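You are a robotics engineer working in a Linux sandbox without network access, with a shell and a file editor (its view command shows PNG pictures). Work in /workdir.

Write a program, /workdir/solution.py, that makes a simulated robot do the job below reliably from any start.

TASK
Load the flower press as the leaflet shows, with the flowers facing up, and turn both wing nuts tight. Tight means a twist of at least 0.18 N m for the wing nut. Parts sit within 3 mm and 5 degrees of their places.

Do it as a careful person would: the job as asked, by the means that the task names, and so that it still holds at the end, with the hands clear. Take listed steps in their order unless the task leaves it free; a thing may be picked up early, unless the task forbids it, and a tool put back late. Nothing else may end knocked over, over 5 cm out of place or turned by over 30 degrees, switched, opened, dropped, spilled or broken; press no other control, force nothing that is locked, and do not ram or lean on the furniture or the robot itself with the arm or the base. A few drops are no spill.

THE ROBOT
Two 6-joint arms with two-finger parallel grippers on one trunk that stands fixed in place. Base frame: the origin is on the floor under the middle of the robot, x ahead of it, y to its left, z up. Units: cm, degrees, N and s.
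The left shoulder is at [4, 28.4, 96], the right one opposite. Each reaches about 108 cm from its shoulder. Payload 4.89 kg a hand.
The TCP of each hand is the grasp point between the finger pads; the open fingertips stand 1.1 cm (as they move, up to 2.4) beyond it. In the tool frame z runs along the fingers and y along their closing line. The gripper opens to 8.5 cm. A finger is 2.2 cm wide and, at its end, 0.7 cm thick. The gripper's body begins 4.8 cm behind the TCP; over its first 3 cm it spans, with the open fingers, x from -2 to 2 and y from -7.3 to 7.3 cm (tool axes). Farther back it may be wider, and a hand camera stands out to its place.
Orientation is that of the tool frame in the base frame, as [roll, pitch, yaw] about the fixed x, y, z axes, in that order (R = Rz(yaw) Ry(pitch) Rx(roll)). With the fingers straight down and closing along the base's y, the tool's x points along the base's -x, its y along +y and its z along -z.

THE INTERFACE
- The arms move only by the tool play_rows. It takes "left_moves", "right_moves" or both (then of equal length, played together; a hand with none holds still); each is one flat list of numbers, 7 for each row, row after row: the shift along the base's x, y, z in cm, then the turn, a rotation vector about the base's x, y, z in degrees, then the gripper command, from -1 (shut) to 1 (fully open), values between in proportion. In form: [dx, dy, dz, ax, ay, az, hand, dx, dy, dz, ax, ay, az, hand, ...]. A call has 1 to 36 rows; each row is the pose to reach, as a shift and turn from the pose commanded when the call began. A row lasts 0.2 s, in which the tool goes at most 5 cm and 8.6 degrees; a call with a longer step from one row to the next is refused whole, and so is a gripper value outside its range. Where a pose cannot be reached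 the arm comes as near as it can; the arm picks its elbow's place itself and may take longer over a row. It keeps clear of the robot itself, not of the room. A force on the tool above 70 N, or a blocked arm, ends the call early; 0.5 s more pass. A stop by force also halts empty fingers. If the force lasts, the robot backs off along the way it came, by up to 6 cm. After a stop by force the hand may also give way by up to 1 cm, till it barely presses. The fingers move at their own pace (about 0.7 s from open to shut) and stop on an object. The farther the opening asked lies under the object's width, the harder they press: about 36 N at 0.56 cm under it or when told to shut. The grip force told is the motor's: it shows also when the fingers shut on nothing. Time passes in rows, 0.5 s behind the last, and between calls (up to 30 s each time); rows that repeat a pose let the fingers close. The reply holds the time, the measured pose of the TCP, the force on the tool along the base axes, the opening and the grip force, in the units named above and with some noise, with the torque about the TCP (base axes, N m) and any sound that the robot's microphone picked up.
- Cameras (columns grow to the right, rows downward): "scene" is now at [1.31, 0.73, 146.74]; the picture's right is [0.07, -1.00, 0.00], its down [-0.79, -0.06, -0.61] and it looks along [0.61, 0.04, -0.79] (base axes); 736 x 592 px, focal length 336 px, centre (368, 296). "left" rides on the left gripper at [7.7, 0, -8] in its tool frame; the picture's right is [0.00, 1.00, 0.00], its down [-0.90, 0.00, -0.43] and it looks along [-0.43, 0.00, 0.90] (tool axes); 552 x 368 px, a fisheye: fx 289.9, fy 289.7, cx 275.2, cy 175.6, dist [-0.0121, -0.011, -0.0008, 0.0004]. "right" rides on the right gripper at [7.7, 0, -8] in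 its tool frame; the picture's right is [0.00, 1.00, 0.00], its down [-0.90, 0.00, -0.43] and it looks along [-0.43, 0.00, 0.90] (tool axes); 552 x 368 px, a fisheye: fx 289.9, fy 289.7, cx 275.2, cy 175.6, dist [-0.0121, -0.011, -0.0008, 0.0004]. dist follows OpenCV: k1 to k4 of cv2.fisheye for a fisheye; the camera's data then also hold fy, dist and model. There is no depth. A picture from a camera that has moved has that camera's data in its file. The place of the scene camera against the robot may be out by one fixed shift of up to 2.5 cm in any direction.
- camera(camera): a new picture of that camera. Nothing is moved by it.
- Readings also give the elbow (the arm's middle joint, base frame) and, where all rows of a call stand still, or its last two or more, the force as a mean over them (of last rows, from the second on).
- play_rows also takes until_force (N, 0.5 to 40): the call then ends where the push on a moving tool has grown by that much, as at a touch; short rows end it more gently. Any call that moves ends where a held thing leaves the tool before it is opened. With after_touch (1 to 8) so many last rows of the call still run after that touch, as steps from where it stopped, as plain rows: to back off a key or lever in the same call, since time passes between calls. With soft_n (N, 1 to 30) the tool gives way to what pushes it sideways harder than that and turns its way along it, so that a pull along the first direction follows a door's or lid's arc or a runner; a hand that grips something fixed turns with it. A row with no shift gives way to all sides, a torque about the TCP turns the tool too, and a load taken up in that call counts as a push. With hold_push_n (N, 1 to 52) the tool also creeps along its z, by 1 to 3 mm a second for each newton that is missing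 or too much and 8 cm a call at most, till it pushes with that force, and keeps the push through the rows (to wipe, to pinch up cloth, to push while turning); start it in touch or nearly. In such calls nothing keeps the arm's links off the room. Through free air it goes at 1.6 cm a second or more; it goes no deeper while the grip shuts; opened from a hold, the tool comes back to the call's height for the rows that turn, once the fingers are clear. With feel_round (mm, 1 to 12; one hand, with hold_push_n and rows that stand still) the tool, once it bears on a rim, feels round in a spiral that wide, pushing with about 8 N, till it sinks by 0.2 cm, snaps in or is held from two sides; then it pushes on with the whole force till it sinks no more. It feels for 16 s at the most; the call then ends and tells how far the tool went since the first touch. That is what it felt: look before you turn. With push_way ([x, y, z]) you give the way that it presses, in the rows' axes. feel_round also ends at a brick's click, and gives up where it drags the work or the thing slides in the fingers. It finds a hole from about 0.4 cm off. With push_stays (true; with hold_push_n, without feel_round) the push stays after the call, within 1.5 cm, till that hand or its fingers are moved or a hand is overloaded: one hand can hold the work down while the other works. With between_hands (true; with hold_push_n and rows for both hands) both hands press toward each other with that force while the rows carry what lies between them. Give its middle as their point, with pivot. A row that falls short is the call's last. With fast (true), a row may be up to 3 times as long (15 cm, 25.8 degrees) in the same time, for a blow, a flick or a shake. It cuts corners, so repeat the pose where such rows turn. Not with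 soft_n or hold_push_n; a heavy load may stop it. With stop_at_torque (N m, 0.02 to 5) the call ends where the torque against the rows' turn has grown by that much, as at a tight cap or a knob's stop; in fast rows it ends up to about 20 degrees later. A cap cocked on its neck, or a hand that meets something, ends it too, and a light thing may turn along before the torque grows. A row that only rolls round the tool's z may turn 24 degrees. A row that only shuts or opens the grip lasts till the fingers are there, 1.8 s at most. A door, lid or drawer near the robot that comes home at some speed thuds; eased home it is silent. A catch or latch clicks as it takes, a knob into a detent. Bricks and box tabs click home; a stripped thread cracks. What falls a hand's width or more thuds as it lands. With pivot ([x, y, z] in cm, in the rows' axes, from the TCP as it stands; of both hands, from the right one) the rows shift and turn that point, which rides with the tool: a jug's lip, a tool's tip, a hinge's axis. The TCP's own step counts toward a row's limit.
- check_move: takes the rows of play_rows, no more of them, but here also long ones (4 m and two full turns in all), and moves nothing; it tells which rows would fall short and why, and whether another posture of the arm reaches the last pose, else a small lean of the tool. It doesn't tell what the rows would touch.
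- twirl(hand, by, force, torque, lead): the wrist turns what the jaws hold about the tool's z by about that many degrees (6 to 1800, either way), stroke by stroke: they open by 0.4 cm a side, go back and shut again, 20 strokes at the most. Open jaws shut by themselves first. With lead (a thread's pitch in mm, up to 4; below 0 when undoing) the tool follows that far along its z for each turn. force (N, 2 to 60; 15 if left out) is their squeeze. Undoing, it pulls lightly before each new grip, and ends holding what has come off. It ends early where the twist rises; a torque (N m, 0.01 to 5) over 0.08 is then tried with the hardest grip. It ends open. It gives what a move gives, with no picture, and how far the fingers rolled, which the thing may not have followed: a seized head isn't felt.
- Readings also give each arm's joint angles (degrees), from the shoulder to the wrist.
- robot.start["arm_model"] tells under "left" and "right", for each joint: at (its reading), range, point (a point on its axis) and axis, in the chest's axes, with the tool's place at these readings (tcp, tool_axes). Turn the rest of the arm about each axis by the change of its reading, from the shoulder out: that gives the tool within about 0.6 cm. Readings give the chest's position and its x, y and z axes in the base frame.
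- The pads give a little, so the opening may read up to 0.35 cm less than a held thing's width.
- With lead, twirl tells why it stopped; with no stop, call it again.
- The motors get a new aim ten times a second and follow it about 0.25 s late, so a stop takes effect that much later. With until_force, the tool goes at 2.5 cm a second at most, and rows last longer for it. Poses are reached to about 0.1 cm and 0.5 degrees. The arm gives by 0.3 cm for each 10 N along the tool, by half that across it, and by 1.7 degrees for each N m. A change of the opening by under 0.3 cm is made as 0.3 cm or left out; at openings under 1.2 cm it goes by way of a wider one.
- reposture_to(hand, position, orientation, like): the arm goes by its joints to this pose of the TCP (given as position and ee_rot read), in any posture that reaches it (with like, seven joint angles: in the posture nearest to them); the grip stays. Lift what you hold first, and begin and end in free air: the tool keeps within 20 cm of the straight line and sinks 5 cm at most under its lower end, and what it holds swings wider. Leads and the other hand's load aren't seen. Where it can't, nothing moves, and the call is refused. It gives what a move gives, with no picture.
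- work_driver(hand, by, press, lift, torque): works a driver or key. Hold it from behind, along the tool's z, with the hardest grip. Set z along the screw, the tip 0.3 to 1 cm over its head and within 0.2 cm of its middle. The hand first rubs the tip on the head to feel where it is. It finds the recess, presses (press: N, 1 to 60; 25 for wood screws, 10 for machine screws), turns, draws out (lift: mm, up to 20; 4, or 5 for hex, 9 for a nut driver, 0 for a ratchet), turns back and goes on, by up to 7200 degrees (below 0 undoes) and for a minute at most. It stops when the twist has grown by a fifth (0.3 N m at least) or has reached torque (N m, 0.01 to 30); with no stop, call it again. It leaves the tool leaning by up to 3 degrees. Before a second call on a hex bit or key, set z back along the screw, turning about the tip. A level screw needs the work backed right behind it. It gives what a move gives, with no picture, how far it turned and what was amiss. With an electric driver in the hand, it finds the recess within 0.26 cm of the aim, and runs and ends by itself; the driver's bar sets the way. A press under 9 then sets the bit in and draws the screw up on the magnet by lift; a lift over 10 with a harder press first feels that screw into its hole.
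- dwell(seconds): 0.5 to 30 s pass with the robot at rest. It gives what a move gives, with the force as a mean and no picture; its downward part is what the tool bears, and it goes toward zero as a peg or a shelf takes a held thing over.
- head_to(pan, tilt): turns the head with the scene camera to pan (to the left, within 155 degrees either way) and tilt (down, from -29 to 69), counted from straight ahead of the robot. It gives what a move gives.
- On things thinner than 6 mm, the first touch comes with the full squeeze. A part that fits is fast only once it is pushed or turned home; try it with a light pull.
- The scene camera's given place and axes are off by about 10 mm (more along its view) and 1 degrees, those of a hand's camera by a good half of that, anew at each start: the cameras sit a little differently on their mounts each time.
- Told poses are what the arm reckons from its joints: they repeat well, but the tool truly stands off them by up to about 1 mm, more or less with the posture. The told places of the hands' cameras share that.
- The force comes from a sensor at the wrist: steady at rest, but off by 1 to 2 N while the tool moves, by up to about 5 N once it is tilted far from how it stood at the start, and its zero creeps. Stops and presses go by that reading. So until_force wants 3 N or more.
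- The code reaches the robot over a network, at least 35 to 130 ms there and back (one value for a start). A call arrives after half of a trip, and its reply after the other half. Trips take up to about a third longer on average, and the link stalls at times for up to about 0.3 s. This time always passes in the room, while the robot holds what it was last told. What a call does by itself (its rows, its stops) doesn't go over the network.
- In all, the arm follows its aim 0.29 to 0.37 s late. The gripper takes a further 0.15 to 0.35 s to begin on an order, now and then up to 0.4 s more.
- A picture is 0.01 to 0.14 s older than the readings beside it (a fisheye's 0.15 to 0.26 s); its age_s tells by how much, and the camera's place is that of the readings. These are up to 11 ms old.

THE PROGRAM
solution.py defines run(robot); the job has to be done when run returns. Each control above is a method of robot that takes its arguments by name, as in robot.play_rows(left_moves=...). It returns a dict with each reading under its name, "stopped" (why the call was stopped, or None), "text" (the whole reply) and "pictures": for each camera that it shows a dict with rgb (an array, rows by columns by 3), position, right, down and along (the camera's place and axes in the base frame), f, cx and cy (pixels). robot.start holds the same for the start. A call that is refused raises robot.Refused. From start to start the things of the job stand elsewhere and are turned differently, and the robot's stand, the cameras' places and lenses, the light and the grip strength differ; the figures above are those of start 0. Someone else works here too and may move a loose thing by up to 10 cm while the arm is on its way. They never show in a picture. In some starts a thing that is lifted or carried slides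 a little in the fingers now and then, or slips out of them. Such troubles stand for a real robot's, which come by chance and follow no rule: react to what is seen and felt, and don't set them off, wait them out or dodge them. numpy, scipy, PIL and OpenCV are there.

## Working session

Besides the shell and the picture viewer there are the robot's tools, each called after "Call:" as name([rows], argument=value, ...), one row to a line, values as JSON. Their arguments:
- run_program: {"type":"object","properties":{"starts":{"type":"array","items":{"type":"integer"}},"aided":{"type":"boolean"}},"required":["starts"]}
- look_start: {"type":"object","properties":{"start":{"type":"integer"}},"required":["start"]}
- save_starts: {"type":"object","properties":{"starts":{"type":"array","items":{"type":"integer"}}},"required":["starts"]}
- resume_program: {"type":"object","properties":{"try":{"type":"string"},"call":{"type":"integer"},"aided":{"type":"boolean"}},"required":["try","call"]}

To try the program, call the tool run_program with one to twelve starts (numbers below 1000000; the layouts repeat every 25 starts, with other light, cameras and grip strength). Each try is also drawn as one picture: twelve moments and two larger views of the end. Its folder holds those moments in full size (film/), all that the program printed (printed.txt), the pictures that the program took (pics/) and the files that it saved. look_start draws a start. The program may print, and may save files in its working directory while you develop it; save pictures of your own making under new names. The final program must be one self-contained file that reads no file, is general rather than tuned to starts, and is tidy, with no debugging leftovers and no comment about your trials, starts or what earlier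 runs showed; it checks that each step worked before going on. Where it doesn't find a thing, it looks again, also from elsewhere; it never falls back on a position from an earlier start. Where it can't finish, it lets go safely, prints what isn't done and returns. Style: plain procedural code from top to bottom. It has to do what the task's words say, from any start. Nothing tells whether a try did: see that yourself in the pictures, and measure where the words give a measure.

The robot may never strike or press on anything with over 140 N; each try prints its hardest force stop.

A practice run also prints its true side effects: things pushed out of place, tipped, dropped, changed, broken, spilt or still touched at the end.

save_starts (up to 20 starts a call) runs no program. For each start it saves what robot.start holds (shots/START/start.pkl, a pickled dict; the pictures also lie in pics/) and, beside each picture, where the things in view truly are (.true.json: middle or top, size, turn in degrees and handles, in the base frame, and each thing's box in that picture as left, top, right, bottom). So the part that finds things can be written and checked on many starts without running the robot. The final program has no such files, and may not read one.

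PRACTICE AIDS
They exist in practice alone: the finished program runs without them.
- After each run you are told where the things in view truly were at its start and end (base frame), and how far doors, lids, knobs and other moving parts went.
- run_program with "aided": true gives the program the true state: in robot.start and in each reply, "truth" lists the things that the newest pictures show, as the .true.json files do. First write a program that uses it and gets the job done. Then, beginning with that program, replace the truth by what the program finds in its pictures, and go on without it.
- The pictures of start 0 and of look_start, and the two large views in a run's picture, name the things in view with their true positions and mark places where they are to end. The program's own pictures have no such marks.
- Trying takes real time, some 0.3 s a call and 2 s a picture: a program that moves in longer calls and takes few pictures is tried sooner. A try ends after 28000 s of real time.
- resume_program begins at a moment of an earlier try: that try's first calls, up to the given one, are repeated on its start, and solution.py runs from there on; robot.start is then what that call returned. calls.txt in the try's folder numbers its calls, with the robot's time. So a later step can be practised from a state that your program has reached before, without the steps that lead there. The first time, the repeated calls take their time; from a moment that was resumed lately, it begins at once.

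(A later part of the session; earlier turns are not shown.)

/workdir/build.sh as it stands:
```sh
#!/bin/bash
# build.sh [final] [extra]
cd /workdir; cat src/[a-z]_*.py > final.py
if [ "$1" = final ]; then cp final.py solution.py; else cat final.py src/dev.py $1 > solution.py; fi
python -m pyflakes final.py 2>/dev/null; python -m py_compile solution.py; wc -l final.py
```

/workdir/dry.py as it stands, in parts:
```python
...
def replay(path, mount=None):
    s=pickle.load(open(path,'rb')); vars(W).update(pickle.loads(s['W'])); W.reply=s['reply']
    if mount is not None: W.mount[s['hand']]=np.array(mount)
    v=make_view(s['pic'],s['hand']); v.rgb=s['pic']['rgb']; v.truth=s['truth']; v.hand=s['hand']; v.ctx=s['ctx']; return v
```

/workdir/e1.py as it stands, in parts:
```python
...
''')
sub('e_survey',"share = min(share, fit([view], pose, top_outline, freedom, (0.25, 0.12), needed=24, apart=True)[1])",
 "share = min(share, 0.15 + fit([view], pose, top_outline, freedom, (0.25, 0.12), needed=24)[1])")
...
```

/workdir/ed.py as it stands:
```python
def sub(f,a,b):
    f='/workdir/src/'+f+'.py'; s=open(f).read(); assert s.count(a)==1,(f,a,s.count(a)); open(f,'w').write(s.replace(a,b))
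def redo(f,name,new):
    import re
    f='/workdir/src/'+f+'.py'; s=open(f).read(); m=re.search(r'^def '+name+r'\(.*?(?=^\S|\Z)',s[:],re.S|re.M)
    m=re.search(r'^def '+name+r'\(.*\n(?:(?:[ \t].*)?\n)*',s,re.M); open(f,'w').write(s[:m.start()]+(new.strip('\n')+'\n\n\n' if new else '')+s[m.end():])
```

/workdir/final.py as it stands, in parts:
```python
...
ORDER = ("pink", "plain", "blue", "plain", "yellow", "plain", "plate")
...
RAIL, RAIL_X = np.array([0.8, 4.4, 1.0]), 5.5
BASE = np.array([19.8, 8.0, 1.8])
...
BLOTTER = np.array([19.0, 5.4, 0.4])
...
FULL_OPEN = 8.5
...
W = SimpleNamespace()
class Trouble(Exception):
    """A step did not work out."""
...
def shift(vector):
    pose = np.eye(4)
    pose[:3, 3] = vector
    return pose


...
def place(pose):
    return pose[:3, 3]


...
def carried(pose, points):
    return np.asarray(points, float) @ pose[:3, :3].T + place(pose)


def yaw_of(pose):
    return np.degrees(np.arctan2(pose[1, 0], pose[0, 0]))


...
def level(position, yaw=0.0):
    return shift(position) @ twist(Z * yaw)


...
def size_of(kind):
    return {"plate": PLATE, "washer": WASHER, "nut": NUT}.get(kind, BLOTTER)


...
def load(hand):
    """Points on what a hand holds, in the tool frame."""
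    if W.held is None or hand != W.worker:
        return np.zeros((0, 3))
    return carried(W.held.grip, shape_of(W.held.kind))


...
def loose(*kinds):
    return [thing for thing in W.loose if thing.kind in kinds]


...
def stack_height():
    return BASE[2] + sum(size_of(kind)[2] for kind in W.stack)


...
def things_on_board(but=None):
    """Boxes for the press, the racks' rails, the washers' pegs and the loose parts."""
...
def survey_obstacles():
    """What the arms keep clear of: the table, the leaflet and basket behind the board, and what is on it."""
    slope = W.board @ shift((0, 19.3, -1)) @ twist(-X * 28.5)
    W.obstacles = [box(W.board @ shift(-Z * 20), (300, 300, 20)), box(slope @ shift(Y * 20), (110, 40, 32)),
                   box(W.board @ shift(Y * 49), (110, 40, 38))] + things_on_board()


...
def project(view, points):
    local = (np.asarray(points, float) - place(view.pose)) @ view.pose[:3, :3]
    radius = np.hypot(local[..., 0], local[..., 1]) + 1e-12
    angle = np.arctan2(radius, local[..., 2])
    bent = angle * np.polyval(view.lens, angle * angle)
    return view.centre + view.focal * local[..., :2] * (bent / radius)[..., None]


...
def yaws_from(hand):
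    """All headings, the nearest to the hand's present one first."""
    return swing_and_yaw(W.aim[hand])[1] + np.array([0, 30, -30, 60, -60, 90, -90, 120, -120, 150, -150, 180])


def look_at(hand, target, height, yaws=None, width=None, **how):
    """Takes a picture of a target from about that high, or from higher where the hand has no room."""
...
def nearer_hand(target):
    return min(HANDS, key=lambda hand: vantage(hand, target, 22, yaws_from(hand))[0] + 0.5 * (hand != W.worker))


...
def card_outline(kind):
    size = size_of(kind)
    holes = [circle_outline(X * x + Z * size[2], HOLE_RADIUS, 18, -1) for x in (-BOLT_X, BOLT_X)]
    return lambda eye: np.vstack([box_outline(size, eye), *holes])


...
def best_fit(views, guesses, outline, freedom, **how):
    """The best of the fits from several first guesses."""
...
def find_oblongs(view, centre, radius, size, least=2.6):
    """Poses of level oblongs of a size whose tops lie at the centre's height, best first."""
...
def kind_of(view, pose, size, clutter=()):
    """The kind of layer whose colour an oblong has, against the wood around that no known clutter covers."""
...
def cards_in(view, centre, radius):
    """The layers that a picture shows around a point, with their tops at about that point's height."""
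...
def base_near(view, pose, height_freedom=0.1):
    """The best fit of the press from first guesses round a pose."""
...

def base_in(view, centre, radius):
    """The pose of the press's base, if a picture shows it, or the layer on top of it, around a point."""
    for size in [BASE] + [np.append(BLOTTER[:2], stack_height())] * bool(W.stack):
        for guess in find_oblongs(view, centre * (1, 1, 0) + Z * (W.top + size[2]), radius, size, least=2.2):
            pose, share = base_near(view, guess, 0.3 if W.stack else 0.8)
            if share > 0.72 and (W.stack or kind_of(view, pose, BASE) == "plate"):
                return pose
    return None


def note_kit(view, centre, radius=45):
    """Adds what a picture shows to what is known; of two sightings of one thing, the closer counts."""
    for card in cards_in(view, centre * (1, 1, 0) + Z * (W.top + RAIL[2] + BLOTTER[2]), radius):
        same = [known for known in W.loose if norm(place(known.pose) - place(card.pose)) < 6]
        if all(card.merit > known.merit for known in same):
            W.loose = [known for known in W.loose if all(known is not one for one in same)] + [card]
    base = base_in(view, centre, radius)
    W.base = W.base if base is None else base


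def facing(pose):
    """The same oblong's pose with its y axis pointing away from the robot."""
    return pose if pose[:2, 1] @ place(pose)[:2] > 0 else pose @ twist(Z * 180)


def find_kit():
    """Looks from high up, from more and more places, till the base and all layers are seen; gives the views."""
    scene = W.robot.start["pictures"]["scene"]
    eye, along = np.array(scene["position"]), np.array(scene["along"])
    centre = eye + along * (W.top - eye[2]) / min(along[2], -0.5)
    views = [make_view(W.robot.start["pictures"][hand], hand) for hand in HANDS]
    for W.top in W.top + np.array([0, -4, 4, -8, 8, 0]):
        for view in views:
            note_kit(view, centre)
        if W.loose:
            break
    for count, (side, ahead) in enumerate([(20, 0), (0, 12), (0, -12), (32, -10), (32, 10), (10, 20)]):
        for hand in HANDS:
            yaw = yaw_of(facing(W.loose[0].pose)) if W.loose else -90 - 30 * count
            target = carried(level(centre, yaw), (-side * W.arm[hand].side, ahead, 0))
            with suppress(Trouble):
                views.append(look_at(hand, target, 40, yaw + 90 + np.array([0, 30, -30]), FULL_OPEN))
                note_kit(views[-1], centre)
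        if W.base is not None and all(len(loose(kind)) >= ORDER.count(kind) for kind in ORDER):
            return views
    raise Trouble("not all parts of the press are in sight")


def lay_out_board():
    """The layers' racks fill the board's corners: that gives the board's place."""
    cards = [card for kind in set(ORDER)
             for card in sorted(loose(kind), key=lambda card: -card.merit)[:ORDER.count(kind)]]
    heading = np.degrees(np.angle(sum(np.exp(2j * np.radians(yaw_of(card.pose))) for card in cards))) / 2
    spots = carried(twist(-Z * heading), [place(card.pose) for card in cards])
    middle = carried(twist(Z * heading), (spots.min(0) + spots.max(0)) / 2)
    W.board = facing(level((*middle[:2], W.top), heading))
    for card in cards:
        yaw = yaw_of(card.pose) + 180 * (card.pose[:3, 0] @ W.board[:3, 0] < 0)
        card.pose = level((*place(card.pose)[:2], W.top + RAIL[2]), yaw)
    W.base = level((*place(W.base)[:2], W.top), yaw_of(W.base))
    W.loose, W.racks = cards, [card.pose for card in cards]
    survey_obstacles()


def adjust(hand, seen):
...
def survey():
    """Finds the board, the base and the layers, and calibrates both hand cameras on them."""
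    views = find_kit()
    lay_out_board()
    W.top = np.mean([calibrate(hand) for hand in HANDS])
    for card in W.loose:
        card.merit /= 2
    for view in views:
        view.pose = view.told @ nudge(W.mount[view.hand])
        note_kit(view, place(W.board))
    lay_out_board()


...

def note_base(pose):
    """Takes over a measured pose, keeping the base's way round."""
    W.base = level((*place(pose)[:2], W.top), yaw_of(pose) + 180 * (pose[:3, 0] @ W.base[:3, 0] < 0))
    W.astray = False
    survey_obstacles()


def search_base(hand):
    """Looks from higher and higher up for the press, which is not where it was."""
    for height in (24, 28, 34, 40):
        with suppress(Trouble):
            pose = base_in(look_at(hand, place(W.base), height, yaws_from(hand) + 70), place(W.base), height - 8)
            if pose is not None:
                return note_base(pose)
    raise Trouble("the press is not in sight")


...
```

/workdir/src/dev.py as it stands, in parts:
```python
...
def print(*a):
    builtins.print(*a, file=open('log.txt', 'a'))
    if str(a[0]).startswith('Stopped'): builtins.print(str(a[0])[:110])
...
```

```bash
cd /workdir && cat src/dev.py x_drop.py dry.py resume.py show.py ed.py t_o.py; ls runs | tail -30; nproc; df -h /workdir | tail -1
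```

```text
# ==== DEV HARNESS ====
import pickle, functools, time, copy
D = SimpleNamespace(n=0, truth={}, ctx=[], calls=0, step=0, skip=0, last=99)
def _r(a, n=2): return np.round(np.asarray(a, float), n).tolist()
def _pose(p): return f"{_r(place(p))} y{yaw_of(p):.2f} t{tilt_of(p):.1f}"
import builtins
def print(*a):
    builtins.print(*a, file=open('log.txt', 'a'))
    if str(a[0]).startswith('Stopped'): builtins.print(str(a[0])[:110])
def log(*a): print(f"[{D.calls} p{D.n}]", *a)
def state(): return {k: v for k, v in vars(W).items() if k not in ('robot', 'reply')}
class Spy:
    def __init__(s, robot): s.r = robot; s.start = robot.start; s.Refused = robot.Refused
    def __getattr__(s, name):
        def call(**kw):
            t0 = time.time(); r = getattr(s.r, name)(**kw); D.calls += 1
            open('trace.txt', 'a').write(f"{D.calls} {time.time() - t0:.1f}s {r.get('clock')} {'/'.join(D.ctx[-2:])} {[(k, len(v) // 7 if k.endswith('moves') else v) for k, v in kw.items()]} " + ' '.join(f"{r.get(W.worker + '_' + k)}" for k in ('position', 'ee_rot', 'force', 'ft_torque', 'gripper_width', 'gripper_force')) + f" {(r.get('stopped') or '')[:60]}\n")
            if 'truth' in r: D.truth = r['truth']
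            if r.get('stopped') and 'asked' not in r['stopped']: log('STOP', r['stopped'][:160])
            for l in r.get('text', '').split('\n'):
                if 'out of reach' in l or 'sound' in l or 'heard' in l: log('NOTE', l[:200])
            if name == 'camera':
                D.n += 1
                pickle.dump(dict(pic=r['pictures'][kw['camera']], hand=kw['camera'], reply={k: v for k, v in W.reply.items() if k not in ('pictures', 'truth')},
                                 truth=r.get('truth'), ctx=list(D.ctx), W=pickle.dumps(state())), open(f'p{D.n:03d}.pkl', 'wb'))
            return r
        return call
def near(name, p):
    c = [t for t in D.truth if name in t['name']]
    if not c: return 'no truth'
    t = min(c, key=lambda t: norm(np.array(t['centre']) - p)); return f"T{t['centre']} y{t['yaw']} t{t['tilt']}"
def wrap(name, show=None):
    f = globals().get(name)
    if f is None: return
    @functools.wraps(f)
    def g(*a, **k):
        D.ctx.append(name)
        try: r = f(*a, **k)
        finally: D.ctx.pop()
        if show:
            m = show(r, *a, **k)
            if m: log(name, m)
        return r
    globals()[name] = g
def tn(k): return {'plate': 'press plate', 'nut': 'wing nut'}.get(k, k)
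wrap('survey', lambda r: f"{[(c.kind, _r(place(c.pose)[:2], 1)) for c in W.loose]} base {_pose(W.base)}")
wrap('calibrate', lambda r, h: f"{h} top {r:.2f} mount {_r(W.mount[h])}")
wrap('sight_card', lambda r, h, c, g: f"{h} {c.kind} {r} {_pose(c.pose)} {near(tn(c.kind), place(c.pose))}")
wrap('spot_card', lambda r, c, *a: f"{c.kind} {r} {_pose(c.pose)} {near(tn(c.kind), place(c.pose))}")
wrap('press_flat', lambda r, h, p: f"{r} {_r(p)}")
wrap('fit_base', lambda r, v, p, *a: None if a else f"{_pose(r[0])} q{r[1]:.2f} {near('press base', place(p))}")
_cg = check_grip
def check_grip(v):
    g = W.held.grip; _cg(v); r = W.held.grip
    log('check_grip', f"{W.held.kind} d{_r(place(r) - place(g))} {_r(turn_of(r @ inv(g)), 1)} world {_pose(v.tool @ r)} {near(tn(W.held.kind), place(v.tool))}")
wrap('take', lambda r, h, t, *a, **k: f"{h} {t.kind} w{opening(h)} f{W.reply[h + '_gripper_force']} tilt {tilt_of(W.aim[h]):.0f} q{_r(W.reply[h + '_joint angles'], 0)}")
wrap('find_small', lambda r, k: f"{[(c.kind, _r(place(c.pose), 1)) for c in W.loose]}")
wrap('sight_washer', lambda r, h, c, y: f"{h} {r} {_pose(c.pose)} {near('washer', place(c.pose))}")
wrap('nut_pose', lambda r, v, c: f"{_pose(r[0])} mid{_r(carried(r[0], Z * .94))} roll {np.degrees(np.arcsin(r[0][2, 0])):.0f} q{r[1]:.2f} {near('wing nut', c)}")
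wrap('nut_in_hand', lambda r, *a: f"q{r[1]:.2f}")
wrap('plan_standing', lambda r, n: f"{r[0]:.1f} {r[1]}" + ('' if r[3] is None else f" goal {_pose(r[3])}"))
wrap('plan_shifting', lambda r, n: f"{r[0]:.1f} {r[1]}")
wrap('plan_threading', lambda r, n, s: f"{r}")
wrap('upward_force', lambda r, h: f"{r} z{measured(h)[2, 3]:.2f} nut {_pose(measured(h) @ W.held.grip)}")
wrap('thread_washer', lambda r, h, *a: f"done {near('washer', place(measured(h)))}")
wrap('turn_nut', lambda r, s, a, **k: f"{s} {r} turned {W.nuts[s].turned:.0f} T{W.reply[W.worker + '_ft_torque'][2]} w{opening(W.worker)} {_r(place(measured(W.worker)))}" + (f" {near('wing nut', bolt(s, 6))} {near('press base', bolt(s, 6))}" if D.truth else ''))
wrap('pinch_wings', lambda r, s, l: None if 'tighten' not in D.ctx else f"room {r[0]:.0f} free {r[1]}")
for _n in ('search_card', 'sight_base', 'thread_card', 'confirm_card', 'measure_base', 'sight_nut', 'thread_nut', 'set_down'): wrap(_n)
wrap('recover', lambda r: 'recovered')
for _n in ('load_layer', 'fit_washer', 'start_nut', 'run_down', 'tighten'): wrap(_n, lambda r, k: f"{k} -> {r} at {W.reply.get('clock')}")
_persist = persist
def persist(step, argument, **k):
    D.step += 1
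    if D.step < D.skip: return
    pickle.dump(state(), open(f'w{D.step:02d}_{D.calls:04d}_{step.__name__}.pkl', 'wb'))
    _persist(step, argument, **k)
    if D.step >= D.last: raise Trouble('end of test')
_run = run
def run(robot):
    t0 = time.time()
    try: _run(Spy(robot))
    finally:
        log('real time', round(time.time() - t0), 'cpu', round(time.process_time()))
D.last=10; D.dropped=set()
_take=take
def take(hand,thing,*a,**k):
    _take(hand,thing,*a,**k)
    if not hasattr(D,'rng'): D.rng=np.random.default_rng(int(abs(W.robot.start['pictures']['scene']['position'][0])*1000)+SEED)
    r=D.rng
    if D.step in D.dropped: return
    D.dropped.add(D.step)
    if r.random()>{'washer':.8,'nut':.5}.get(thing.kind,.45): return
    for _ in range(20):
        f=r.choice([r.uniform(0,.3),r.uniform(.2,.7),r.uniform(.7,1.05)],p=[.4,.35,.25]); p=measured(hand)
        to=place(p)+f*(place(W.base)-place(p))*(1,1,0); to[2]=W.top+r.uniform(9,12)+2*(f>.5)
        g=shift(to)@twist(Z*r.uniform(-70,70)*min(1,2*f))@axes(p)@twist(Y*r.uniform(-8,8))
        try: rows=route(hand,g,W.width[hand]); break
        except Trouble: rows=None
    if not rows or np.isinf(strain(hand,g)): return
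    play(hand,rows); log('DROP',thing.kind,round(f,2),_pose(g@thing.grip))
    w=W.width[hand]
    with suppress(Trouble): set_opening(hand,thing.width+1.2)
    set_opening(hand,w)
    raise Trouble('dropped on purpose')
SEED=0
"""Dry run: perfect kinematics, vision answers with the belief."""
import pickle,json,time,sys,os
exec(open('final.py').read())
class Fake:
    def __init__(s,st): s.start=st; s.rows=0; s.calls=0; s.state={k:v for k,v in st.items() if k!='pictures'}
    def play_rows(s,**kw):
        for h in HANDS:
            if h+'_moves' in kw:
                r=np.array(kw[h+'_moves']).reshape(-1,7); p=W.aim[h]; q=shift(place(p)+r[-1,:3])@twist(r[-1,3:6])@axes(p)
                prev=np.zeros(7)
                for x in r:
                    assert norm(x[:3]-prev[:3])<=5.001*(3 if kw.get('fast') else 1),(x,prev)
                    a=norm(turn_of(twist(x[3:6])@twist(-prev[3:6]))); assert a<=8.601*(3 if kw.get('fast') else 1) or (a<=24 and norm(x[:3]-prev[:3])<.05),(a,x,prev); prev=x
                s.state[h+'_position']=place(q).tolist(); s.state[h+'_ee_rot']=Rotation.from_matrix(q[:3,:3]).as_euler('xyz',degrees=True).tolist()
                s.state[h+'_gripper_width']=(r[-1,6]+1)*4.25; s.rows+=len(r)
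        s.calls+=1
        return dict(s.state,stopped=None,text='')
def layout(s):
    st=pickle.load(open(f'shots/{s}/start.pkl','rb')); th={}
    for c in ['scene','left','right']:
        for t in json.load(open(f'shots/{s}/pics/000_{c}.true.json'))['things']: th[(t['name'],tuple(t['centre']))]=t
    begin(Fake(st)); th=list(th.values())
    pl=[t for t in th if t['name']=='press plate'][0]; B=level((*pl['centre'][:2],75),pl['yaw'])@shift((-26.5,4.1,0))
    cards=[SimpleNamespace(kind=k,pose=B@shift((x,y,1)),merit=1) for k,x,y in [('plain',-26.5,-12.5),('pink',-26.5,-4.1),('plain',-26.5,4.3),('yellow',-26.5,12.7),('plate',26.5,-4.1),('blue',26.5,4.3),('plain',26.5,12.7)]]
    b=[t for t in th if t['name']=='press base'][0]
    return th,B,cards,level((*b['centre'][:2],75),b['yaw'])
def replay(path, mount=None):
    s=pickle.load(open(path,'rb')); vars(W).update(pickle.loads(s['W'])); W.reply=s['reply']
    if mount is not None: W.mount[s['hand']]=np.array(mount)
    v=make_view(s['pic'],s['hand']); v.rgb=s['pic']['rgb']; v.truth=s['truth']; v.hand=s['hand']; v.ctx=s['ctx']; return v
"""resume.py RUN STEP [LAST] [extra.py]: builds solution.py that goes on from that step of that run."""
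import sys,glob,base64,os,pickle
d=sorted(glob.glob(f'runs/{sys.argv[1]}*'))[0]; f=glob.glob(f'{d}/w{int(sys.argv[2]):02d}_*.pkl')[0]; calls=int(os.path.basename(f).split('_')[1])
last=int(sys.argv[3]) if len(sys.argv)>3 else 99
open('extra.py','w').write(f'''
import base64
D.skip, D.last, D.calls = {int(sys.argv[2])}, {last}, {calls}
def begin(robot):
    vars(W).update(pickle.loads(base64.b64decode({base64.b64encode(open(f,'rb').read())!r})))
    W.robot, W.reply = robot, robot.start
    survey_obstacles()
def survey(): pass
'''+(open(sys.argv[4]).read() if len(sys.argv)>4 else ''))
os.system('./build.sh extra.py'); print('try',os.path.basename(d),'call',calls)
import sys,pickle,cv2,numpy as np
# show.py run cols scale n...
run,cols,sc=sys.argv[1],int(sys.argv[2]),float(sys.argv[3]); ims=[]
import glob
d=sorted(glob.glob(f'runs/{run}*'))[0]
for n in sys.argv[4:]:
    s=pickle.load(open(f'{d}/p{int(n):03d}.pkl','rb')); im=s['pic']['rgb'][...,::-1].copy()
    im=cv2.resize(im,None,fx=sc,fy=sc,interpolation=cv2.INTER_CUBIC if sc>1 else cv2.INTER_AREA)
    cv2.putText(im,f"{n} {s['hand']} {'/'.join(s['ctx'][-2:])}",(4,14),0,0.45,(0,255,0),1); ims.append(im)
while len(ims)%cols: ims.append(np.zeros_like(ims[0]))
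cv2.imwrite('m.png',np.vstack([np.hstack(ims[i:i+cols]) for i in range(0,len(ims),cols)]))
def sub(f,a,b):
    f='/workdir/src/'+f+'.py'; s=open(f).read(); assert s.count(a)==1,(f,a,s.count(a)); open(f,'w').write(s.replace(a,b))
def redo(f,name,new):
    import re
    f='/workdir/src/'+f+'.py'; s=open(f).read(); m=re.search(r'^def '+name+r'\(.*?(?=^\S|\Z)',s[:],re.S|re.M)
    m=re.search(r'^def '+name+r'\(.*\n(?:(?:[ \t].*)?\n)*',s,re.M); open(f,'w').write(s[:m.start()]+(new.strip('\n')+'\n\n\n' if new else '')+s[m.end():])
exec(open('dry.py').read())
import glob
ims=[]
for a in sys.argv[1:]:
    run,n=a.split(':'); f=glob.glob(f'runs/*_start{run}/p{int(n):03d}.pkl'); f=sorted(f)[-1]; v=replay(f); K=1.5
    im=cv2.resize(v.rgb[...,::-1],None,fx=K,fy=K,interpolation=cv2.INTER_CUBIC)
    def draw(p,o):
        e=crossings(v,p,o,0.12)
        for a,b in zip(project(v,carried(p,e.points)),e.pixels):
            cv2.circle(im,tuple(int(t) for t in (b+.5)*K),1,(0,0,255),-1); cv2.circle(im,tuple(int(t) for t in (a+.5)*K),1,(0,255,0),-1)
    p,q=base_near(v,W.base); print(a,'base',place(p).round(2),round(yaw_of(p),2),q,place(W.base).round(2))
    v.covers=[] if W.held is None else [box(v.tool @ W.held.grip @ shift(-Z * 0.2), size_of(W.held.kind) + 0.4)]
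    if W.stack: draw(p,top_outline); v.covers+=[box(p, (*BLOTTER[:2] + .4, stack_height() - 0.05))]
    draw(p,base_outline); v.covers=[]
    if W.held is not None and W.held.kind in ORDER:
        check_grip(v); draw(v.tool@W.held.grip,card_outline(W.held.kind))
    ims.append(im)
while len(ims)%2: ims.append(ims[0]*0)
cv2.imwrite('m.png',np.vstack([np.hstack(ims[i:i+2]) for i in range(0,len(ims),2)]))
027_start18
028_start0
029_start0
030_start0
031_start0
032_start100
032_start102
032_start103
032_start105
032_start106
032_start110
033_start0
035_start0
035_start25
035_start50
036_start0
036_start25
036_start50
037_start200
037_start201
037_start202
037_start203
037_start204
037_start205
037_start206
037_start207
037_start208
037_start209
037_start210
037_start211
2
/dev/vda        252G  3.6G   78G   5% /
```

```bash
cd /workdir && for s in 201 203 210; do echo == $s; ls runs/037_start$s | head -30 | tr '\n' ' '; head -8 runs/037_start$s/printed.txt | cut -c1-400; done; python show.py 037_start210 4 0.7 1 2 3 4 5 6 7 8 9 10 11 12
```

```text
== 201
calls.txt film film.png p001.pkl p002.pkl p003.pkl p004.pkl p005.pkl p006.pkl p007.pkl p008.pkl p009.pkl p010.pkl p011.pkl p012.pkl p013.pkl p014.pkl p015.pkl p016.pkl p017.pkl p018.pkl p019.pkl p020.pkl p021.pkl p022.pkl p023.pkl p024.pkl p025.pkl p026.pkl p027.pkl [23 p10] calibrate left top 74.95 mount [-0.63, 0.45, -0.38, 0.31, 0.31, 0.11]
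[42 p18] calibrate right top 75.06 mount [-0.31, -0.05, -0.73, -0.38, 0.08, -0.33]
[42 p18] survey [('plate', [84.3, -13.8]), ('plain', [41.0, 17.7]), ('plain', [52.9, 29.5]), ('plain', [96.4, -2.1]), ('blue', [90.6, -8.0]), ('pink', [47.0, 23.6]), ('yellow', [58.9, 35.5])] base [85.91, -13.28, 75.01] y134.90 t0.0
[45 p19] sight_card right pink True [47.03, 23.56, 76.12] y-45.22 t0.0 T[47.0, 23.6, 76.2] y-45.0 t0
[52 p19] take right pink w5.4 f34.0 tilt 0 q[47.0, 48.0, 0.0, 71.0, 120.0, 90.0, -88.0]
[53 p19] DROP pink 0.11 [51.07, 19.41, 84.06] y-31.40 t5.0
Trying again: dropped on purpose
[58 p19] recover recovered
== 203
calls.txt film film.png p001.pkl p002.pkl p003.pkl p004.pkl p005.pkl p006.pkl p007.pkl p008.pkl p009.pkl p010.pkl p011.pkl p012.pkl p013.pkl p014.pkl p015.pkl p016.pkl p017.pkl p018.pkl p019.pkl p020.pkl p021.pkl p022.pkl p023.pkl p024.pkl p025.pkl p026.pkl p027.pkl [23 p10] calibrate left top 74.97 mount [0.42, 0.41, -0.86, 0.61, 0.26, -0.33]
[42 p18] calibrate right top 75.00 mount [0.0, 0.07, 1.02, 0.46, 0.03, 0.34]
[42 p18] survey [('plate', [84.7, -28.1]), ('plain', [53.0, 15.4]), ('plain', [41.1, 3.5]), ('plain', [96.8, -16.0]), ('pink', [47.0, 9.5]), ('yellow', [59.0, 21.3]), ('blue', [90.7, -22.1])] base [86.28, -27.38, 74.99] y134.82 t0.0
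[45 p19] sight_card right pink True [47.04, 9.52, 75.99] y-45.04 t0.0 T[47.0, 9.5, 76.2] y-45.0 t0
[51 p19] take right pink w5.4 f25.4 tilt 0 q[39.0, 36.0, 0.0, 95.0, 131.0, 90.0, -96.0]
[52 p19] DROP pink 0.28 [57.92, -0.98, 84.29] y-32.12 t4.7
Trying again: dropped on purpose
[57 p19] recover recovered
== 210
calls.txt film film.png p001.pkl p002.pkl p003.pkl p004.pkl p005.pkl p006.pkl p007.pkl p008.pkl p009.pkl p010.pkl p011.pkl p012.pkl pics printed.txt solution.py trace.txt Stopped: not all parts of the press are in sight. Not done: loading layer 1 (pink), loading layer 2 (plain), loading layer 3 (blue), loading layer 4 (plain), loading layer 5 (yellow), loading layer 6 (plain), loading layer 7 (plate), fitting a washer, fitting a washer, starting a nut, running a nut down, starting a nut, running a nut down, tightening a nut, tightening a nut, tightening a nut.
[38 p12] real time 294 cpu 44
```

View /workdir/m.png

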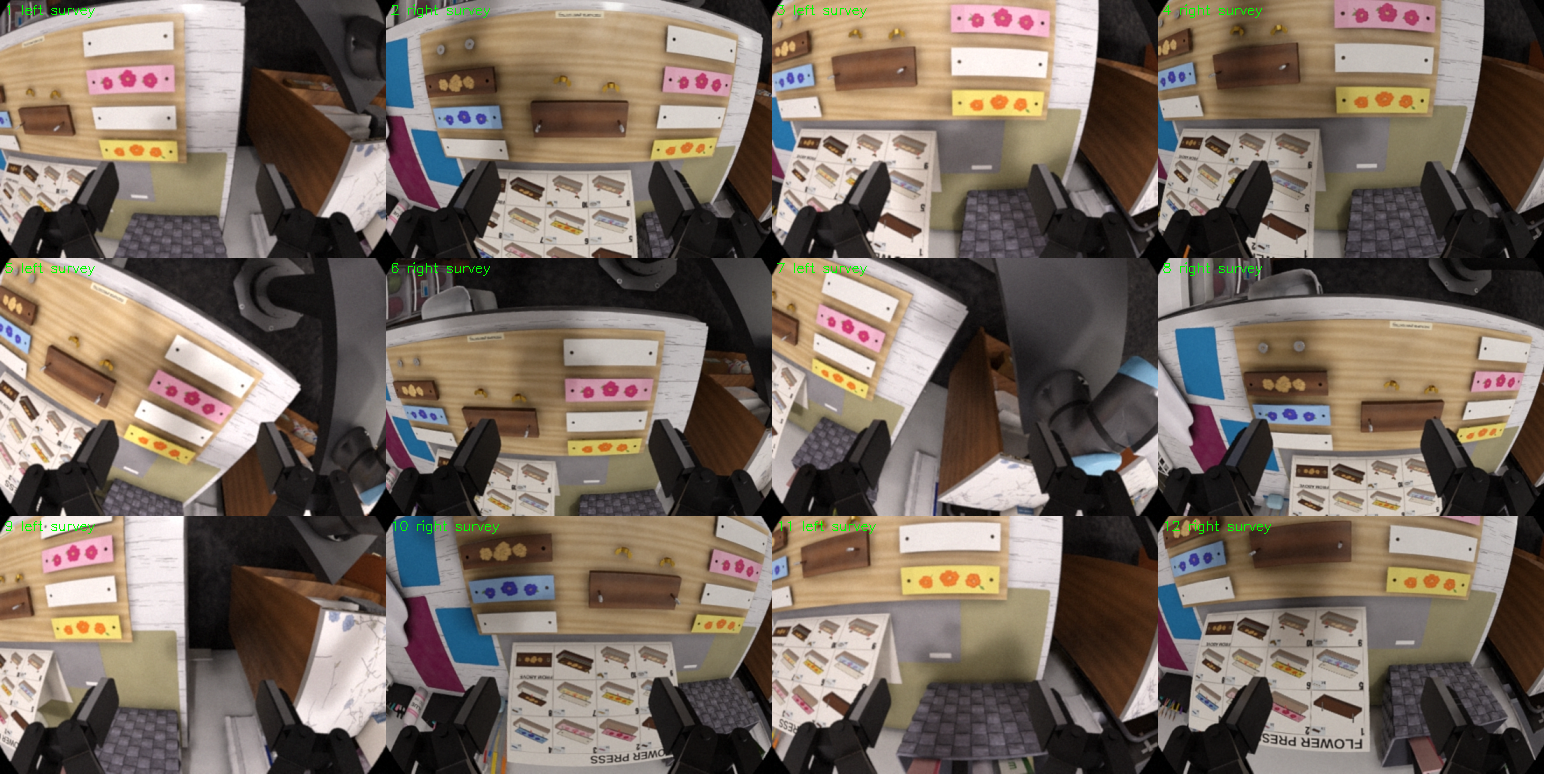

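```bash
cd /workdir && cat t_find.py; cat > t1.py <<'E'
exec(open('dry.py').read())
v=replay('runs/037_start210/p012.pkl'); print([(c.kind,place(c.pose).round(1)) for c in W.loose], W.base if W.base is None else place(W.base), W.top)
for n in (2,8,10):
    v=replay(f'runs/037_start210/p{n:03d}.pkl')
    c=np.array([70,0,W.top+1.4])
    for pose in find_oblongs(v,c,45,BLOTTER):
        kind=kind_of(v,pose,BLOTTER)
        if kind:
            p,share=best_fit([v],[pose@shift(X*a) for a in (0,.9,-.9)],card_outline(kind),(2,2,.8,2,2,5),needed=100)
        else: p,share=pose,0
        print(n,kind,place(p).round(1),round(share,2),kind_of(v,p,BLOTTER))
    print([ (t['name'],t['centre']) for t in v.truth if 'blot' in t['name'] or 'base' in t['name'] or 'plate' in t['name']])
E
python t1.py
```

```text
import pickle,json,time,sys
exec(open('src/a_head.py').read()+open('src/b_arms.py').read()+open('src/c_vision.py').read())
W.mount={h:np.zeros(6) for h in HANDS}
for s in range(int(sys.argv[1]),int(sys.argv[2])):
    st=pickle.load(open(f'shots/{s}/start.pkl','rb')); W.reply=st
    th={}
    for c in ['scene','left','right']:
        for t in json.load(open(f'shots/{s}/pics/000_{c}.true.json'))['things']:
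            if any(k in t['name'] for k in('blotter','press p','press b')): th[tuple(t['centre'])]=t
    for h in HANDS:
        t0=time.time(); v=make_view(st['pictures'][h],h); c=place(v.pose)*[1,1,0]+[12,0,76.4]
        o=''
        for size,cz in((BLOTTER,0),(BASE,0.4)):
          for f in find_oblongs(v,c+Z*cz,35,size):
            k=kind_of(f.tint)
            if size is BASE and k!='plate': continue
            t=min(th.values(),key=lambda t:norm(t['centre'][:2]-place(f.pose)[:2])); d=norm(t['centre'][:2]-place(f.pose)[:2])
            p,q=fit([v],f.pose,card_outline(k) if size is BLOTTER else base_outline,(2,2,0.7,2,2,5))
            name='base' if size is BASE else k
            ok=d<1.8 and name and name in t['name']
            o+=f" {name}{'' if ok else '!!'+t['name'][:9].replace(' ','')+f'/{d:.0f}'}({f.score:.1f},{q:.2f})"
        print(s,h[0],f'{time.time()-t0:.1f}',o)
        if s==0:
            im=st['pictures'][h]['rgb'].copy(); im[np.isnan(v.tint[...,0])]//=np.array([1,3,3],np.uint8); im[np.isnan(v.tint[...,0]),0]|=64; cv2.imwrite(f'm{h}.png',im[::-1,::-1,::-1])
[('plain', array([56.6, 18.8, 76.1])), ('pink', array([50.6, 12.9, 75.9])), ('plain', array([44.6,  6.9, 75.7])), ('plate', array([ 86.9, -22.9,  77.3])), ('yellow', array([62.5, 24.9, 75.9]))] [ 7.62809756e+01 -4.20281426e-02  7.35212832e+01] 75.0
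2 blue [ 94.1 -19.4  76.4] 0.97 blue
2 plain [100.  -13.6  76.8] 0.88 plain
2 pink [50.1 12.8 76. ] 0.96 pink
2 plain [56.2 18.6 76.3] 0.96 plain
2 plain [44.2  6.6 76.3] 0.96 plain
2 yellow [62.3 24.9 76.2] 0.9 yellow
2 plate [ 88.4 -25.7  76.1] 0.94 plate
2 plate [102.6  -1.8  75.3] 0.55 None
2 None [91.5 34.1 76. ] 0 None
2 None [ 87.5 -16.9  76. ] 0 None
2 None [105.5 -26.5  76. ] 0 None
2 None [41.8 20.7 76. ] 0 None
2 None [102.4 -17.4  76. ] 0 None
2 blue [ 91.2 -16.5  76.5] 0.61 blue
2 None [87.6 28.  76. ] 0 None
2 blue [ 88.5 -14.6  77.7] 0.7 blue
2 None [87.3 15.2 76. ] 0 None
2 plate [104.4  -2.3  76. ] 0.0 plate
2 blue [ 95.8 -21.1  76.4] 0.69 blue
2 plain [61.2 13.6 76.3] 0.57 plain
2 None [47.4 15.6 76. ] 0 None
2 None [100.8  -7.2  76. ] 0 None
2 pink [51.7 11.4 75.5] 0.66 pink
2 pink [ 99.9 -25.2  76.7] 0.43 pink
2 None [104.2  20.3  76. ] 0 None
2 None [ 89.5 -21.   76. ] 0 None
2 plate [ 88.  -25.4  76.3] 1.0 plate
2 None [93.  27.9 76. ] 0 None
2 None [98.9  9.7 76. ] 0 None
2 None [111.2 -14.3  76. ] 0 None
2 plate [77.3  1.7 77.7] 0.46 plate
2 None [ 93.8 -23.2  76. ] 0 None
2 None [54.8 32.5 76. ] 0 None
2 plain [49.2 25.3 77.1] 0.46 plain
2 None [75.   0.3 76. ] 0 None
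[('press base', [75.6, 0.7, 78.2]), ('pink flower blotter', [50.5, 13.0, 76.2]), ('plain blotter', [56.4, 19.0, 76.2]), ('blue flower blotter', [93.9, -18.5, 76.2]), ('plain blotter', [44.5, 7.1, 76.2]), ('yellow flower blotter', [62.4, 24.9, 76.3]), ('plain blotter', [99.8, -12.6, 76.3]), ('press plate', [88.0, -24.4, 76.6])]
8 blue [ 94.1 -19.2  76.5] 0.95 blue
8 plate [102.    0.3  77.8] 0.64 plate
8 None [106.6  -1.9  76. ] 0 None
8 None [ 47.9 -18.5  76. ] 0 None
8 pink [50.2 13.1 76.1] 0.97 pink
8 plain [56.3 19.  76.1] 0.96 plain
8 plate [93.6  7.1 77.4] 0.58 None
8 plain [44.4  6.5 76.6] 0.93 plain
8 None [40.3 -5.9 76. ] 0 None
8 None [ 87.4 -16.8  76. ] 0 None
8 None [ 74.6 -42.3  76. ] 0 None
8 None [42.6 -8.5 76. ] 0 None
8 blue [ 89.7 -13.4  75.2] 0.71 blue
8 None [ 93.4 -23.4  76. ] 0 None
8 None [ 47.1 -13.8  76. ] 0 None
8 plain [ 88.1 -11.7  75.7] 0.54 plain
8 None [99.7  7.2 76. ] 0 None
8 plate [111.4  -5.2  75.2] 0.77 plate
8 blue [105.7 -27.2  76.5] 0.3 blue
8 plain [100.6 -12.7  75.9] 0.96 plain
8 None [ 45.2 -10.1  76. ] 0 None
8 plain [104.9  11.2  76.8] 0.52 None
8 None [100.2   1.1  76. ] 0 None
8 None [ 39.8 -13.5  76. ] 0 None
8 None [99.3 10.2 76. ] 0 None
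8 None [42.9 20.7 76. ] 0 None
8 plate [102.5 -21.6  76.2] 0.55 None
8 None [ 84.6 -18.5  76. ] 0 None
8 plain [61.1 13.9 76.2] 0.48 plain
8 None [109.8   2.3  76. ] 0 None
8 None [47.5 15.7 76. ] 0 None
8 None [ 91.6 -20.9  76. ] 0 None
8 pink [52.  11.4 75.8] 0.69 pink
8 blue [ 97.5 -21.5  75.3] 0.53 blue
8 None [ 81.3 -15.2  76. ] 0 None
8 plain [49.1 26.7 76.1] 0.48 plain
8 None [36.7 -4.7 76. ] 0 None
[('press base', [75.6, 0.7, 78.2]), ('pink flower blotter', [50.5, 13.0, 76.2]), ('plain blotter', [56.4, 19.0, 76.2]), ('blue flower blotter', [93.9, -18.5, 76.2]), ('plain blotter', [44.5, 7.1, 76.2]), ('yellow flower blotter', [62.4, 24.9, 76.3]), ('plain blotter', [99.8, -12.6, 76.3]), ('press plate', [88.0, -24.4, 76.6])]
10 blue [ 93.8 -19.4  76.3] 1.0 blue
10 plain [ 99.8 -13.4  76.4] 0.98 plain
10 yellow [62.  25.3 75.7] 0.96 yellow
10 plate [102.6   1.5  75.5] 0.54 plate
10 pink [50.  12.7 76.1] 0.96 pink
10 plate [ 87.7 -25.4  76.3] 0.94 plate
10 None [106.   -2.7  76. ] 0 None
10 None [103.9   9.   76. ] 0 None
10 plain [56.1 18.8 76. ] 0.95 plain
10 plain [44.1  6.6 76.2] 0.95 plain
10 None [104.9 -27.   76. ] 0 None
10 plate [95.3  6.4 77.4] 0.42 None
10 plain [ 87.5 -12.1  75.5] 0.52 plain
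10 blue [ 89.4 -15.2  76.6] 0.66 blue
10 plate [100.3  10.2  75.3] 0.53 plate
10 None [109.3  -6.3  76. ] 0 None
10 None [ 91.1 -20.9  76. ] 0 None
10 None [ 96.8 -26.5  76. ] 0 None
10 plate [100.9   3.8  75.7] 0.31 plate
10 pink [ 99.4 -25.1  76.6] 0.41 pink
10 blue [ 95.5 -21.   76.2] 0.63 blue
10 None [110.5 -15.   76. ] 0 None
10 None [99.4  0.1 76. ] 0 None
10 None [ 87.  -17.1  76. ] 0 None
10 None [ 92.9 -23.7  76. ] 0 None
10 None [86.4 15.4 76. ] 0 None
10 plain [61.  13.9 75.8] 0.54 plain
10 None [47.2 15.7 76. ] 0 None
10 pink [51.9 10.8 76.1] 0.67 pink
10 None [106.3   1.4  76. ] 0 None
10 None [107.4 -11.8  76. ] 0 None
10 plain [109.9   5.5  76.5] 0.55 plain
10 None [49.2 26.  76. ] 0 None
[('press base', [75.6, 0.7, 78.2]), ('pink flower blotter', [50.5, 13.0, 76.2]), ('plain blotter', [56.4, 19.0, 76.2]), ('blue flower blotter', [93.9, -18.5, 76.2]), ('plain blotter', [44.5, 7.1, 76.2]), ('yellow flower blotter', [62.4, 24.9, 76.3]), ('plain blotter', [99.8, -12.6, 76.3]), ('press plate', [88.0, -24.4, 76.6])]
```

```bash
cd /workdir && cp -r src src_v3 && python - <<'E'
from ed import *
redo('e_survey','base_in','''
def base_in(view, centre, radius):
    """The pose of the press's base, if a picture shows it, or the layer on top of it, around a point."""
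    best = None, 0.72
    for size in [BASE] + [np.append(BLOTTER[:2], stack_height())] * bool(W.stack):
        for guess in find_oblongs(view, centre * (1, 1, 0) + Z * (W.top + size[2]), radius, size, least=2.2):
            if best[1] < 0.9 and all(norm(place(guess) - place(rack)) > 8 for rack in W.racks):
                pose, share = base_near(view, guess, 0.3 if W.stack else 0.8)
                if share > best[1] and (W.stack or kind_of(view, pose, BASE) == "plate"):
                    best = pose, share
    return best[0]


def note_base(pose):
    """Takes over a measured pose, keeping the base's way round."""
    W.base = level((*place(pose)[:2], W.top), yaw_of(pose) + 180 * (pose[:3, 0] @ W.base[:3, 0] < 0))
    W.astray = False
    survey_obstacles()


def search_base(hand):
    """Looks for the press from higher and higher up."""
    for height in (26, 30, 34, 40):
        with suppress(Trouble):
            view = look_at(hand, place(W.base), height, yaws_from(hand) + 70, None if W.held else FULL_OPEN)
            pose = base_in(view, place(W.base), height - 8)
            if pose is not None:
                return note_base(pose)
    raise Trouble("the press is not in sight")
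''')
redo('f_grip','note_base','')
redo('f_grip','search_base','')
redo('e_survey','note_kit','''
def note_cards(view):
    """Adds the layers that a picture shows to what is known; of two sightings of one, the closer counts."""
    for card in cards_in(view, place(view.pose) * (1, 1, 0) + Z * (W.top + RAIL[2] + BLOTTER[2]), 48):
        same = [known for known in W.loose if norm(place(known.pose) - place(card.pose)) < 6]
        if all(card.merit > known.merit for known in same):
            W.loose = [known for known in W.loose if all(known is not one for one in same)] + [card]
''')
sub('e_survey','''def find_kit():
    """Looks from high up, from more and more places, till the base and all layers are seen; gives the views."""''','''def find_cards():
    """Looks from high up, from more and more places, till all layers are seen; gives the views."""''')
sub('e_survey','            note_kit(view, centre)\n        if W.loose:','            note_cards(view)\n        if W.loose:')
sub('e_survey','note_kit(views[-1], centre)','note_cards(views[-1])')
sub('e_survey','if W.base is not None and all(len(loose(kind))','if all(len(loose(kind))')
sub('e_survey','"not all parts of the press are in sight"','"not all layers are in sight"')
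sub('e_survey','''    W.base = level((*place(W.base)[:2], W.top), yaw_of(W.base))
    W.loose, W.racks = cards, [card.pose for card in cards]
    survey_obstacles()
''','''    W.loose, W.racks = cards, [card.pose for card in cards]
    W.base = W.board
    search_base(nearer_hand(place(W.board)))
''')
sub('e_survey','''    """The layers' racks fill the board's corners: that gives the board's place."""''','''    """The layers' racks fill the board's corners: that gives the board's place. The press stands between them."""''')
sub('e_survey','views = find_kit()','views = find_cards()')
sub('e_survey','note_kit(view, place(W.board))','note_cards(view)')
E
cat t_dry.py; cat > t1.py <<'E'
exec(open('dry.py').read())
import glob
for f in sorted(glob.glob('runs/037*/p*.pkl')):
    s=pickle.load(open(f,'rb'))
    if s['ctx'][-1:]!=['sight_card'] or int(f[-7:-4])>26: continue
    v=replay(f)
    tgt=min(loose(*ORDER),key=lambda c:norm(project(v,place(c.pose))-(276,100))+1e3*(carried(inv(v.pose),place(c.pose))[2]<0))
    p,q=best_fit([v],[tgt.pose],card_outline(tgt.kind),(2,2,.5,.5,2,5))
    print(f[9:],tgt.kind,place(tgt.pose).round(1),round(q,2),kind_of(v,p,size_of(tgt.kind)),kind_of(v,p,size_of(tgt.kind),things_on_board(but=tgt)))
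E
./build.sh; python t1.py; python show.py 037_start204 2 1 23 24
```

```text
"""Dry run over layouts; with R as first argument the nuts lie at random places."""
exec(open('dry.py').read())
import traceback
class Ref(Exception): pass
Fake.Refused=Ref
def look(hand): return SimpleNamespace(hand=hand,tool=measured(hand),pose=measured(hand)@shift(CAMERA),covers=[])
def fit(views,pose,*a,**k): return pose,1.0
def fit_base(view,pose,*a): return pose,1.0
def kind_of(v,pose,size,c=0): return min(W.loose,key=lambda c:norm(place(c.pose)-place(pose))).kind
def holding(*a): return True
def check_grip(v): pass
def pinpoint(views,f,near): return near
def nut_pose(views,c):
    n=min(loose('nut'),key=lambda n:norm(place(n.pose)-c)); return n.pose,1.0
_lift=lift
def lift(hand,h,**o):
    _lift(hand,h,**o); return o.get("until_force")==4 and h==-1.1
UF=[0]
def upward_force(h): UF[0]-=4; return UF[0]
_tn=turn_nut
def turn_nut(side,a,**o):
    _tn(side,a,**o); W.reply[W.worker+'_ft_torque']=[0,0,0.5]; return W.nuts[side].turned>700
_pw=pinch_wings
def pinch_wings(*a): return _pw(*a)[0],0
def cards_seen(hand,views,c): O.append(f'cal{hand[0]}{len(views)}'); return [(v,0,0) for v in views]
def adjust(h,s): return W.loose
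_take=take
def take(hand,thing,grasp,*a,**k):
    O.append(f"{thing.kind[:3]}:{hand[0]}"+(f"t{tilt_of(grasp):.0f}" if tilt_of(grasp)>1 else '')+(('W' if a[1]<1.1 else 'H') if thing.kind=='nut' else '')); _take(hand,thing,grasp,*a,**k)
def give_up_on(t): W.duds.append(place(t.pose)); return False
def recover():
    O.append('!')
    if W.held is not None: raise
def print(*a,**k):
    if a[0]=='Trying again:': O.append('('+a[1][-22:]+')')
    else: sys.stdout.write(' '.join(map(str,a))+'\n'); sys.stdout.flush()
def why(hand,pose):
    f=posture(hand,pose)
    if f is None: return 'unreachable'
    a,fe=f; balls=np.vstack([carried(pose,HAND_BALLS[:,:3]),fe]); room=gaps(balls,W.obstacles)-np.append(HAND_BALLS[:,3],7.0)
    return a.round(0).tolist(),'room',float(room.min().round(1)),int(room.argmin()),'apart',float(norm((balls-W.arm[other(hand)].root)[:,:2],axis=1).min().round(0)),round(float(strain(hand,pose)),1)
bf=lambda p: carried(inv(W.board),place(p)).round(1)
def go(s,rand=False):
    global O,B,th
    th,B,cards,base=layout(s%25); O=[]; t0=time.time(); rng=np.random.default_rng(s)
    for c in cards: c.lost=False
    W.loose=cards; W.base=base; lay_out_board()
    try:
        if rand: W.stack=list(ORDER); W.loose=[]; W.washers=[-1,1]; survey_obstacles()
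        else:
            for h in HANDS: calibrate(h)
            O=O[::3]
            for k in ORDER: persist(load_layer,k)
            for x in (22.5,30.5): W.loose.append(SimpleNamespace(kind='washer',pose=shift(carried(B,(x,-12,.8))),lost=False))
        for t in th:
            if t['name']=='wing nut':
                c,yaw=np.array(t['centre'][:2]),t['yaw']
                while rand:
                    c=np.array(t['centre'][:2])+rng.uniform(-7,7,2); yaw=rng.uniform(0,360)
                    if gaps(np.array([[*c,75.5]]),things_on_board())[0]>2.6 and abs(carried(inv(W.board),(*c,75))[1])<15: break
                if t['tilt']<45: p=level((*c,75),yaw)
                else: p=level((*c,75.72),yaw)@twist(X*90)@twist(Z*rng.choice([-19,19,0]))@shift(-Z*.94)
                W.loose.append(SimpleNamespace(kind='nut',pose=p,lost=False))
        assert len(loose('nut'))==2
        survey_obstacles()
        if not rand:
            for side in SIDES: persist(fit_washer,side)
        for side in SIDES: persist(start_nut,side); persist(run_down,side); O.append('/%.1f'%plan_turning(W.nuts[side].hand,side)[0])
        for side in SIDES: persist(tighten,side)
        for h in HANDS: park(h)
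    except Exception as e: O=O[:24]+['FAIL '+repr(e)+' '+' < '.join(f.name for f in traceback.extract_tb(e.__traceback__)[::-1][:7])]
    print(s,' '.join(O),f'rows {W.robot.rows} calls {W.robot.calls} {time.time()-t0:.0f}s')
if __name__=='__main__' and len(sys.argv)>1:
    for s in sys.argv[1:]:
        if s!='R': go(int(s),sys.argv[1]=='R')
1852 final.py
start200/p019.pkl pink [43.4 20.  75.9] 0.96 pink pink
start200/p023.pkl plain [49.3 26.  75.9] 0.96 plain plain
start200/p025.pkl plain [53.3 22.6 76. ] 0.95 plain plain
start201/p019.pkl pink [47.  23.6 76. ] 0.96 pink pink
start201/p021.pkl pink [51.  19.5 75.9] 0.97 pink pink
start202/p019.pkl pink [47.  16.6 75.9] 0.94 pink pink
start202/p023.pkl plain [52.9 22.5 75.9] 0.97 plain plain
start202/p025.pkl plain [62.6 13.5 76.5] 0.97 plain plain
start203/p019.pkl pink [47.   9.5 76. ] 0.98 pink pink
start203/p021.pkl pink [58.1 -1.4 78.3] 0.97 pink pink
start203/p024.pkl pink [47.1  9.5 76.2] 0.92 pink pink
start204/p019.pkl pink [43.5 27.1 76. ] 0.86 pink pink
start204/p023.pkl plain [49.3 33.1 76. ] 0.94 plain blue
start204/p025.pkl plain [49.4 33.1 76. ] 0.95 plain blue
start205/p019.pkl pink [43.4 34.2 75.9] 0.89 pink pink
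start205/p023.pkl plain [49.3 40.2 75.9] 0.95 plain blue
start205/p025.pkl plain [49.3 40.2 76. ] 0.95 plain blue
start206/p019.pkl pink [47.  23.4 76. ] 0.97 pink pink
start206/p021.pkl pink [75.8 14.3 76.7] 1.0 pink pink
start206/p025.pkl plain [52.9 29.6 76. ] 0.96 plain plain
start207/p019.pkl pink [43.4 27.2 75.9] 0.9 pink pink
start207/p021.pkl pink [46.6 25.8 75.9] 0.98 pink pink
start207/p025.pkl plain [49.5 33.1 75.9] 0.93 blue blue
start208/p019.pkl pink [46.9 16.5 76. ] 0.98 pink pink
start208/p021.pkl pink [56.6 12.4 76.5] 1.0 pink pink
start208/p025.pkl plain [52.9 22.4 76. ] 0.98 plain plain
start209/p019.pkl pink [49.9 -6.5 75.9] 0.96 pink pink
start209/p021.pkl pink [ 59.1 -27.   76.7] 1.0 pink pink
start209/p023.pkl pink [ 57.6 -30.9  76.7] 0.94 pink pink
start211/p019.pkl pink [47.  37.8 76. ] 0.87 pink pink
start211/p021.pkl pink [53.5 34.6 76. ] 0.99 pink pink
start211/p023.pkl pink [56.1 34.1 75.8] 0.99 pink pink
```

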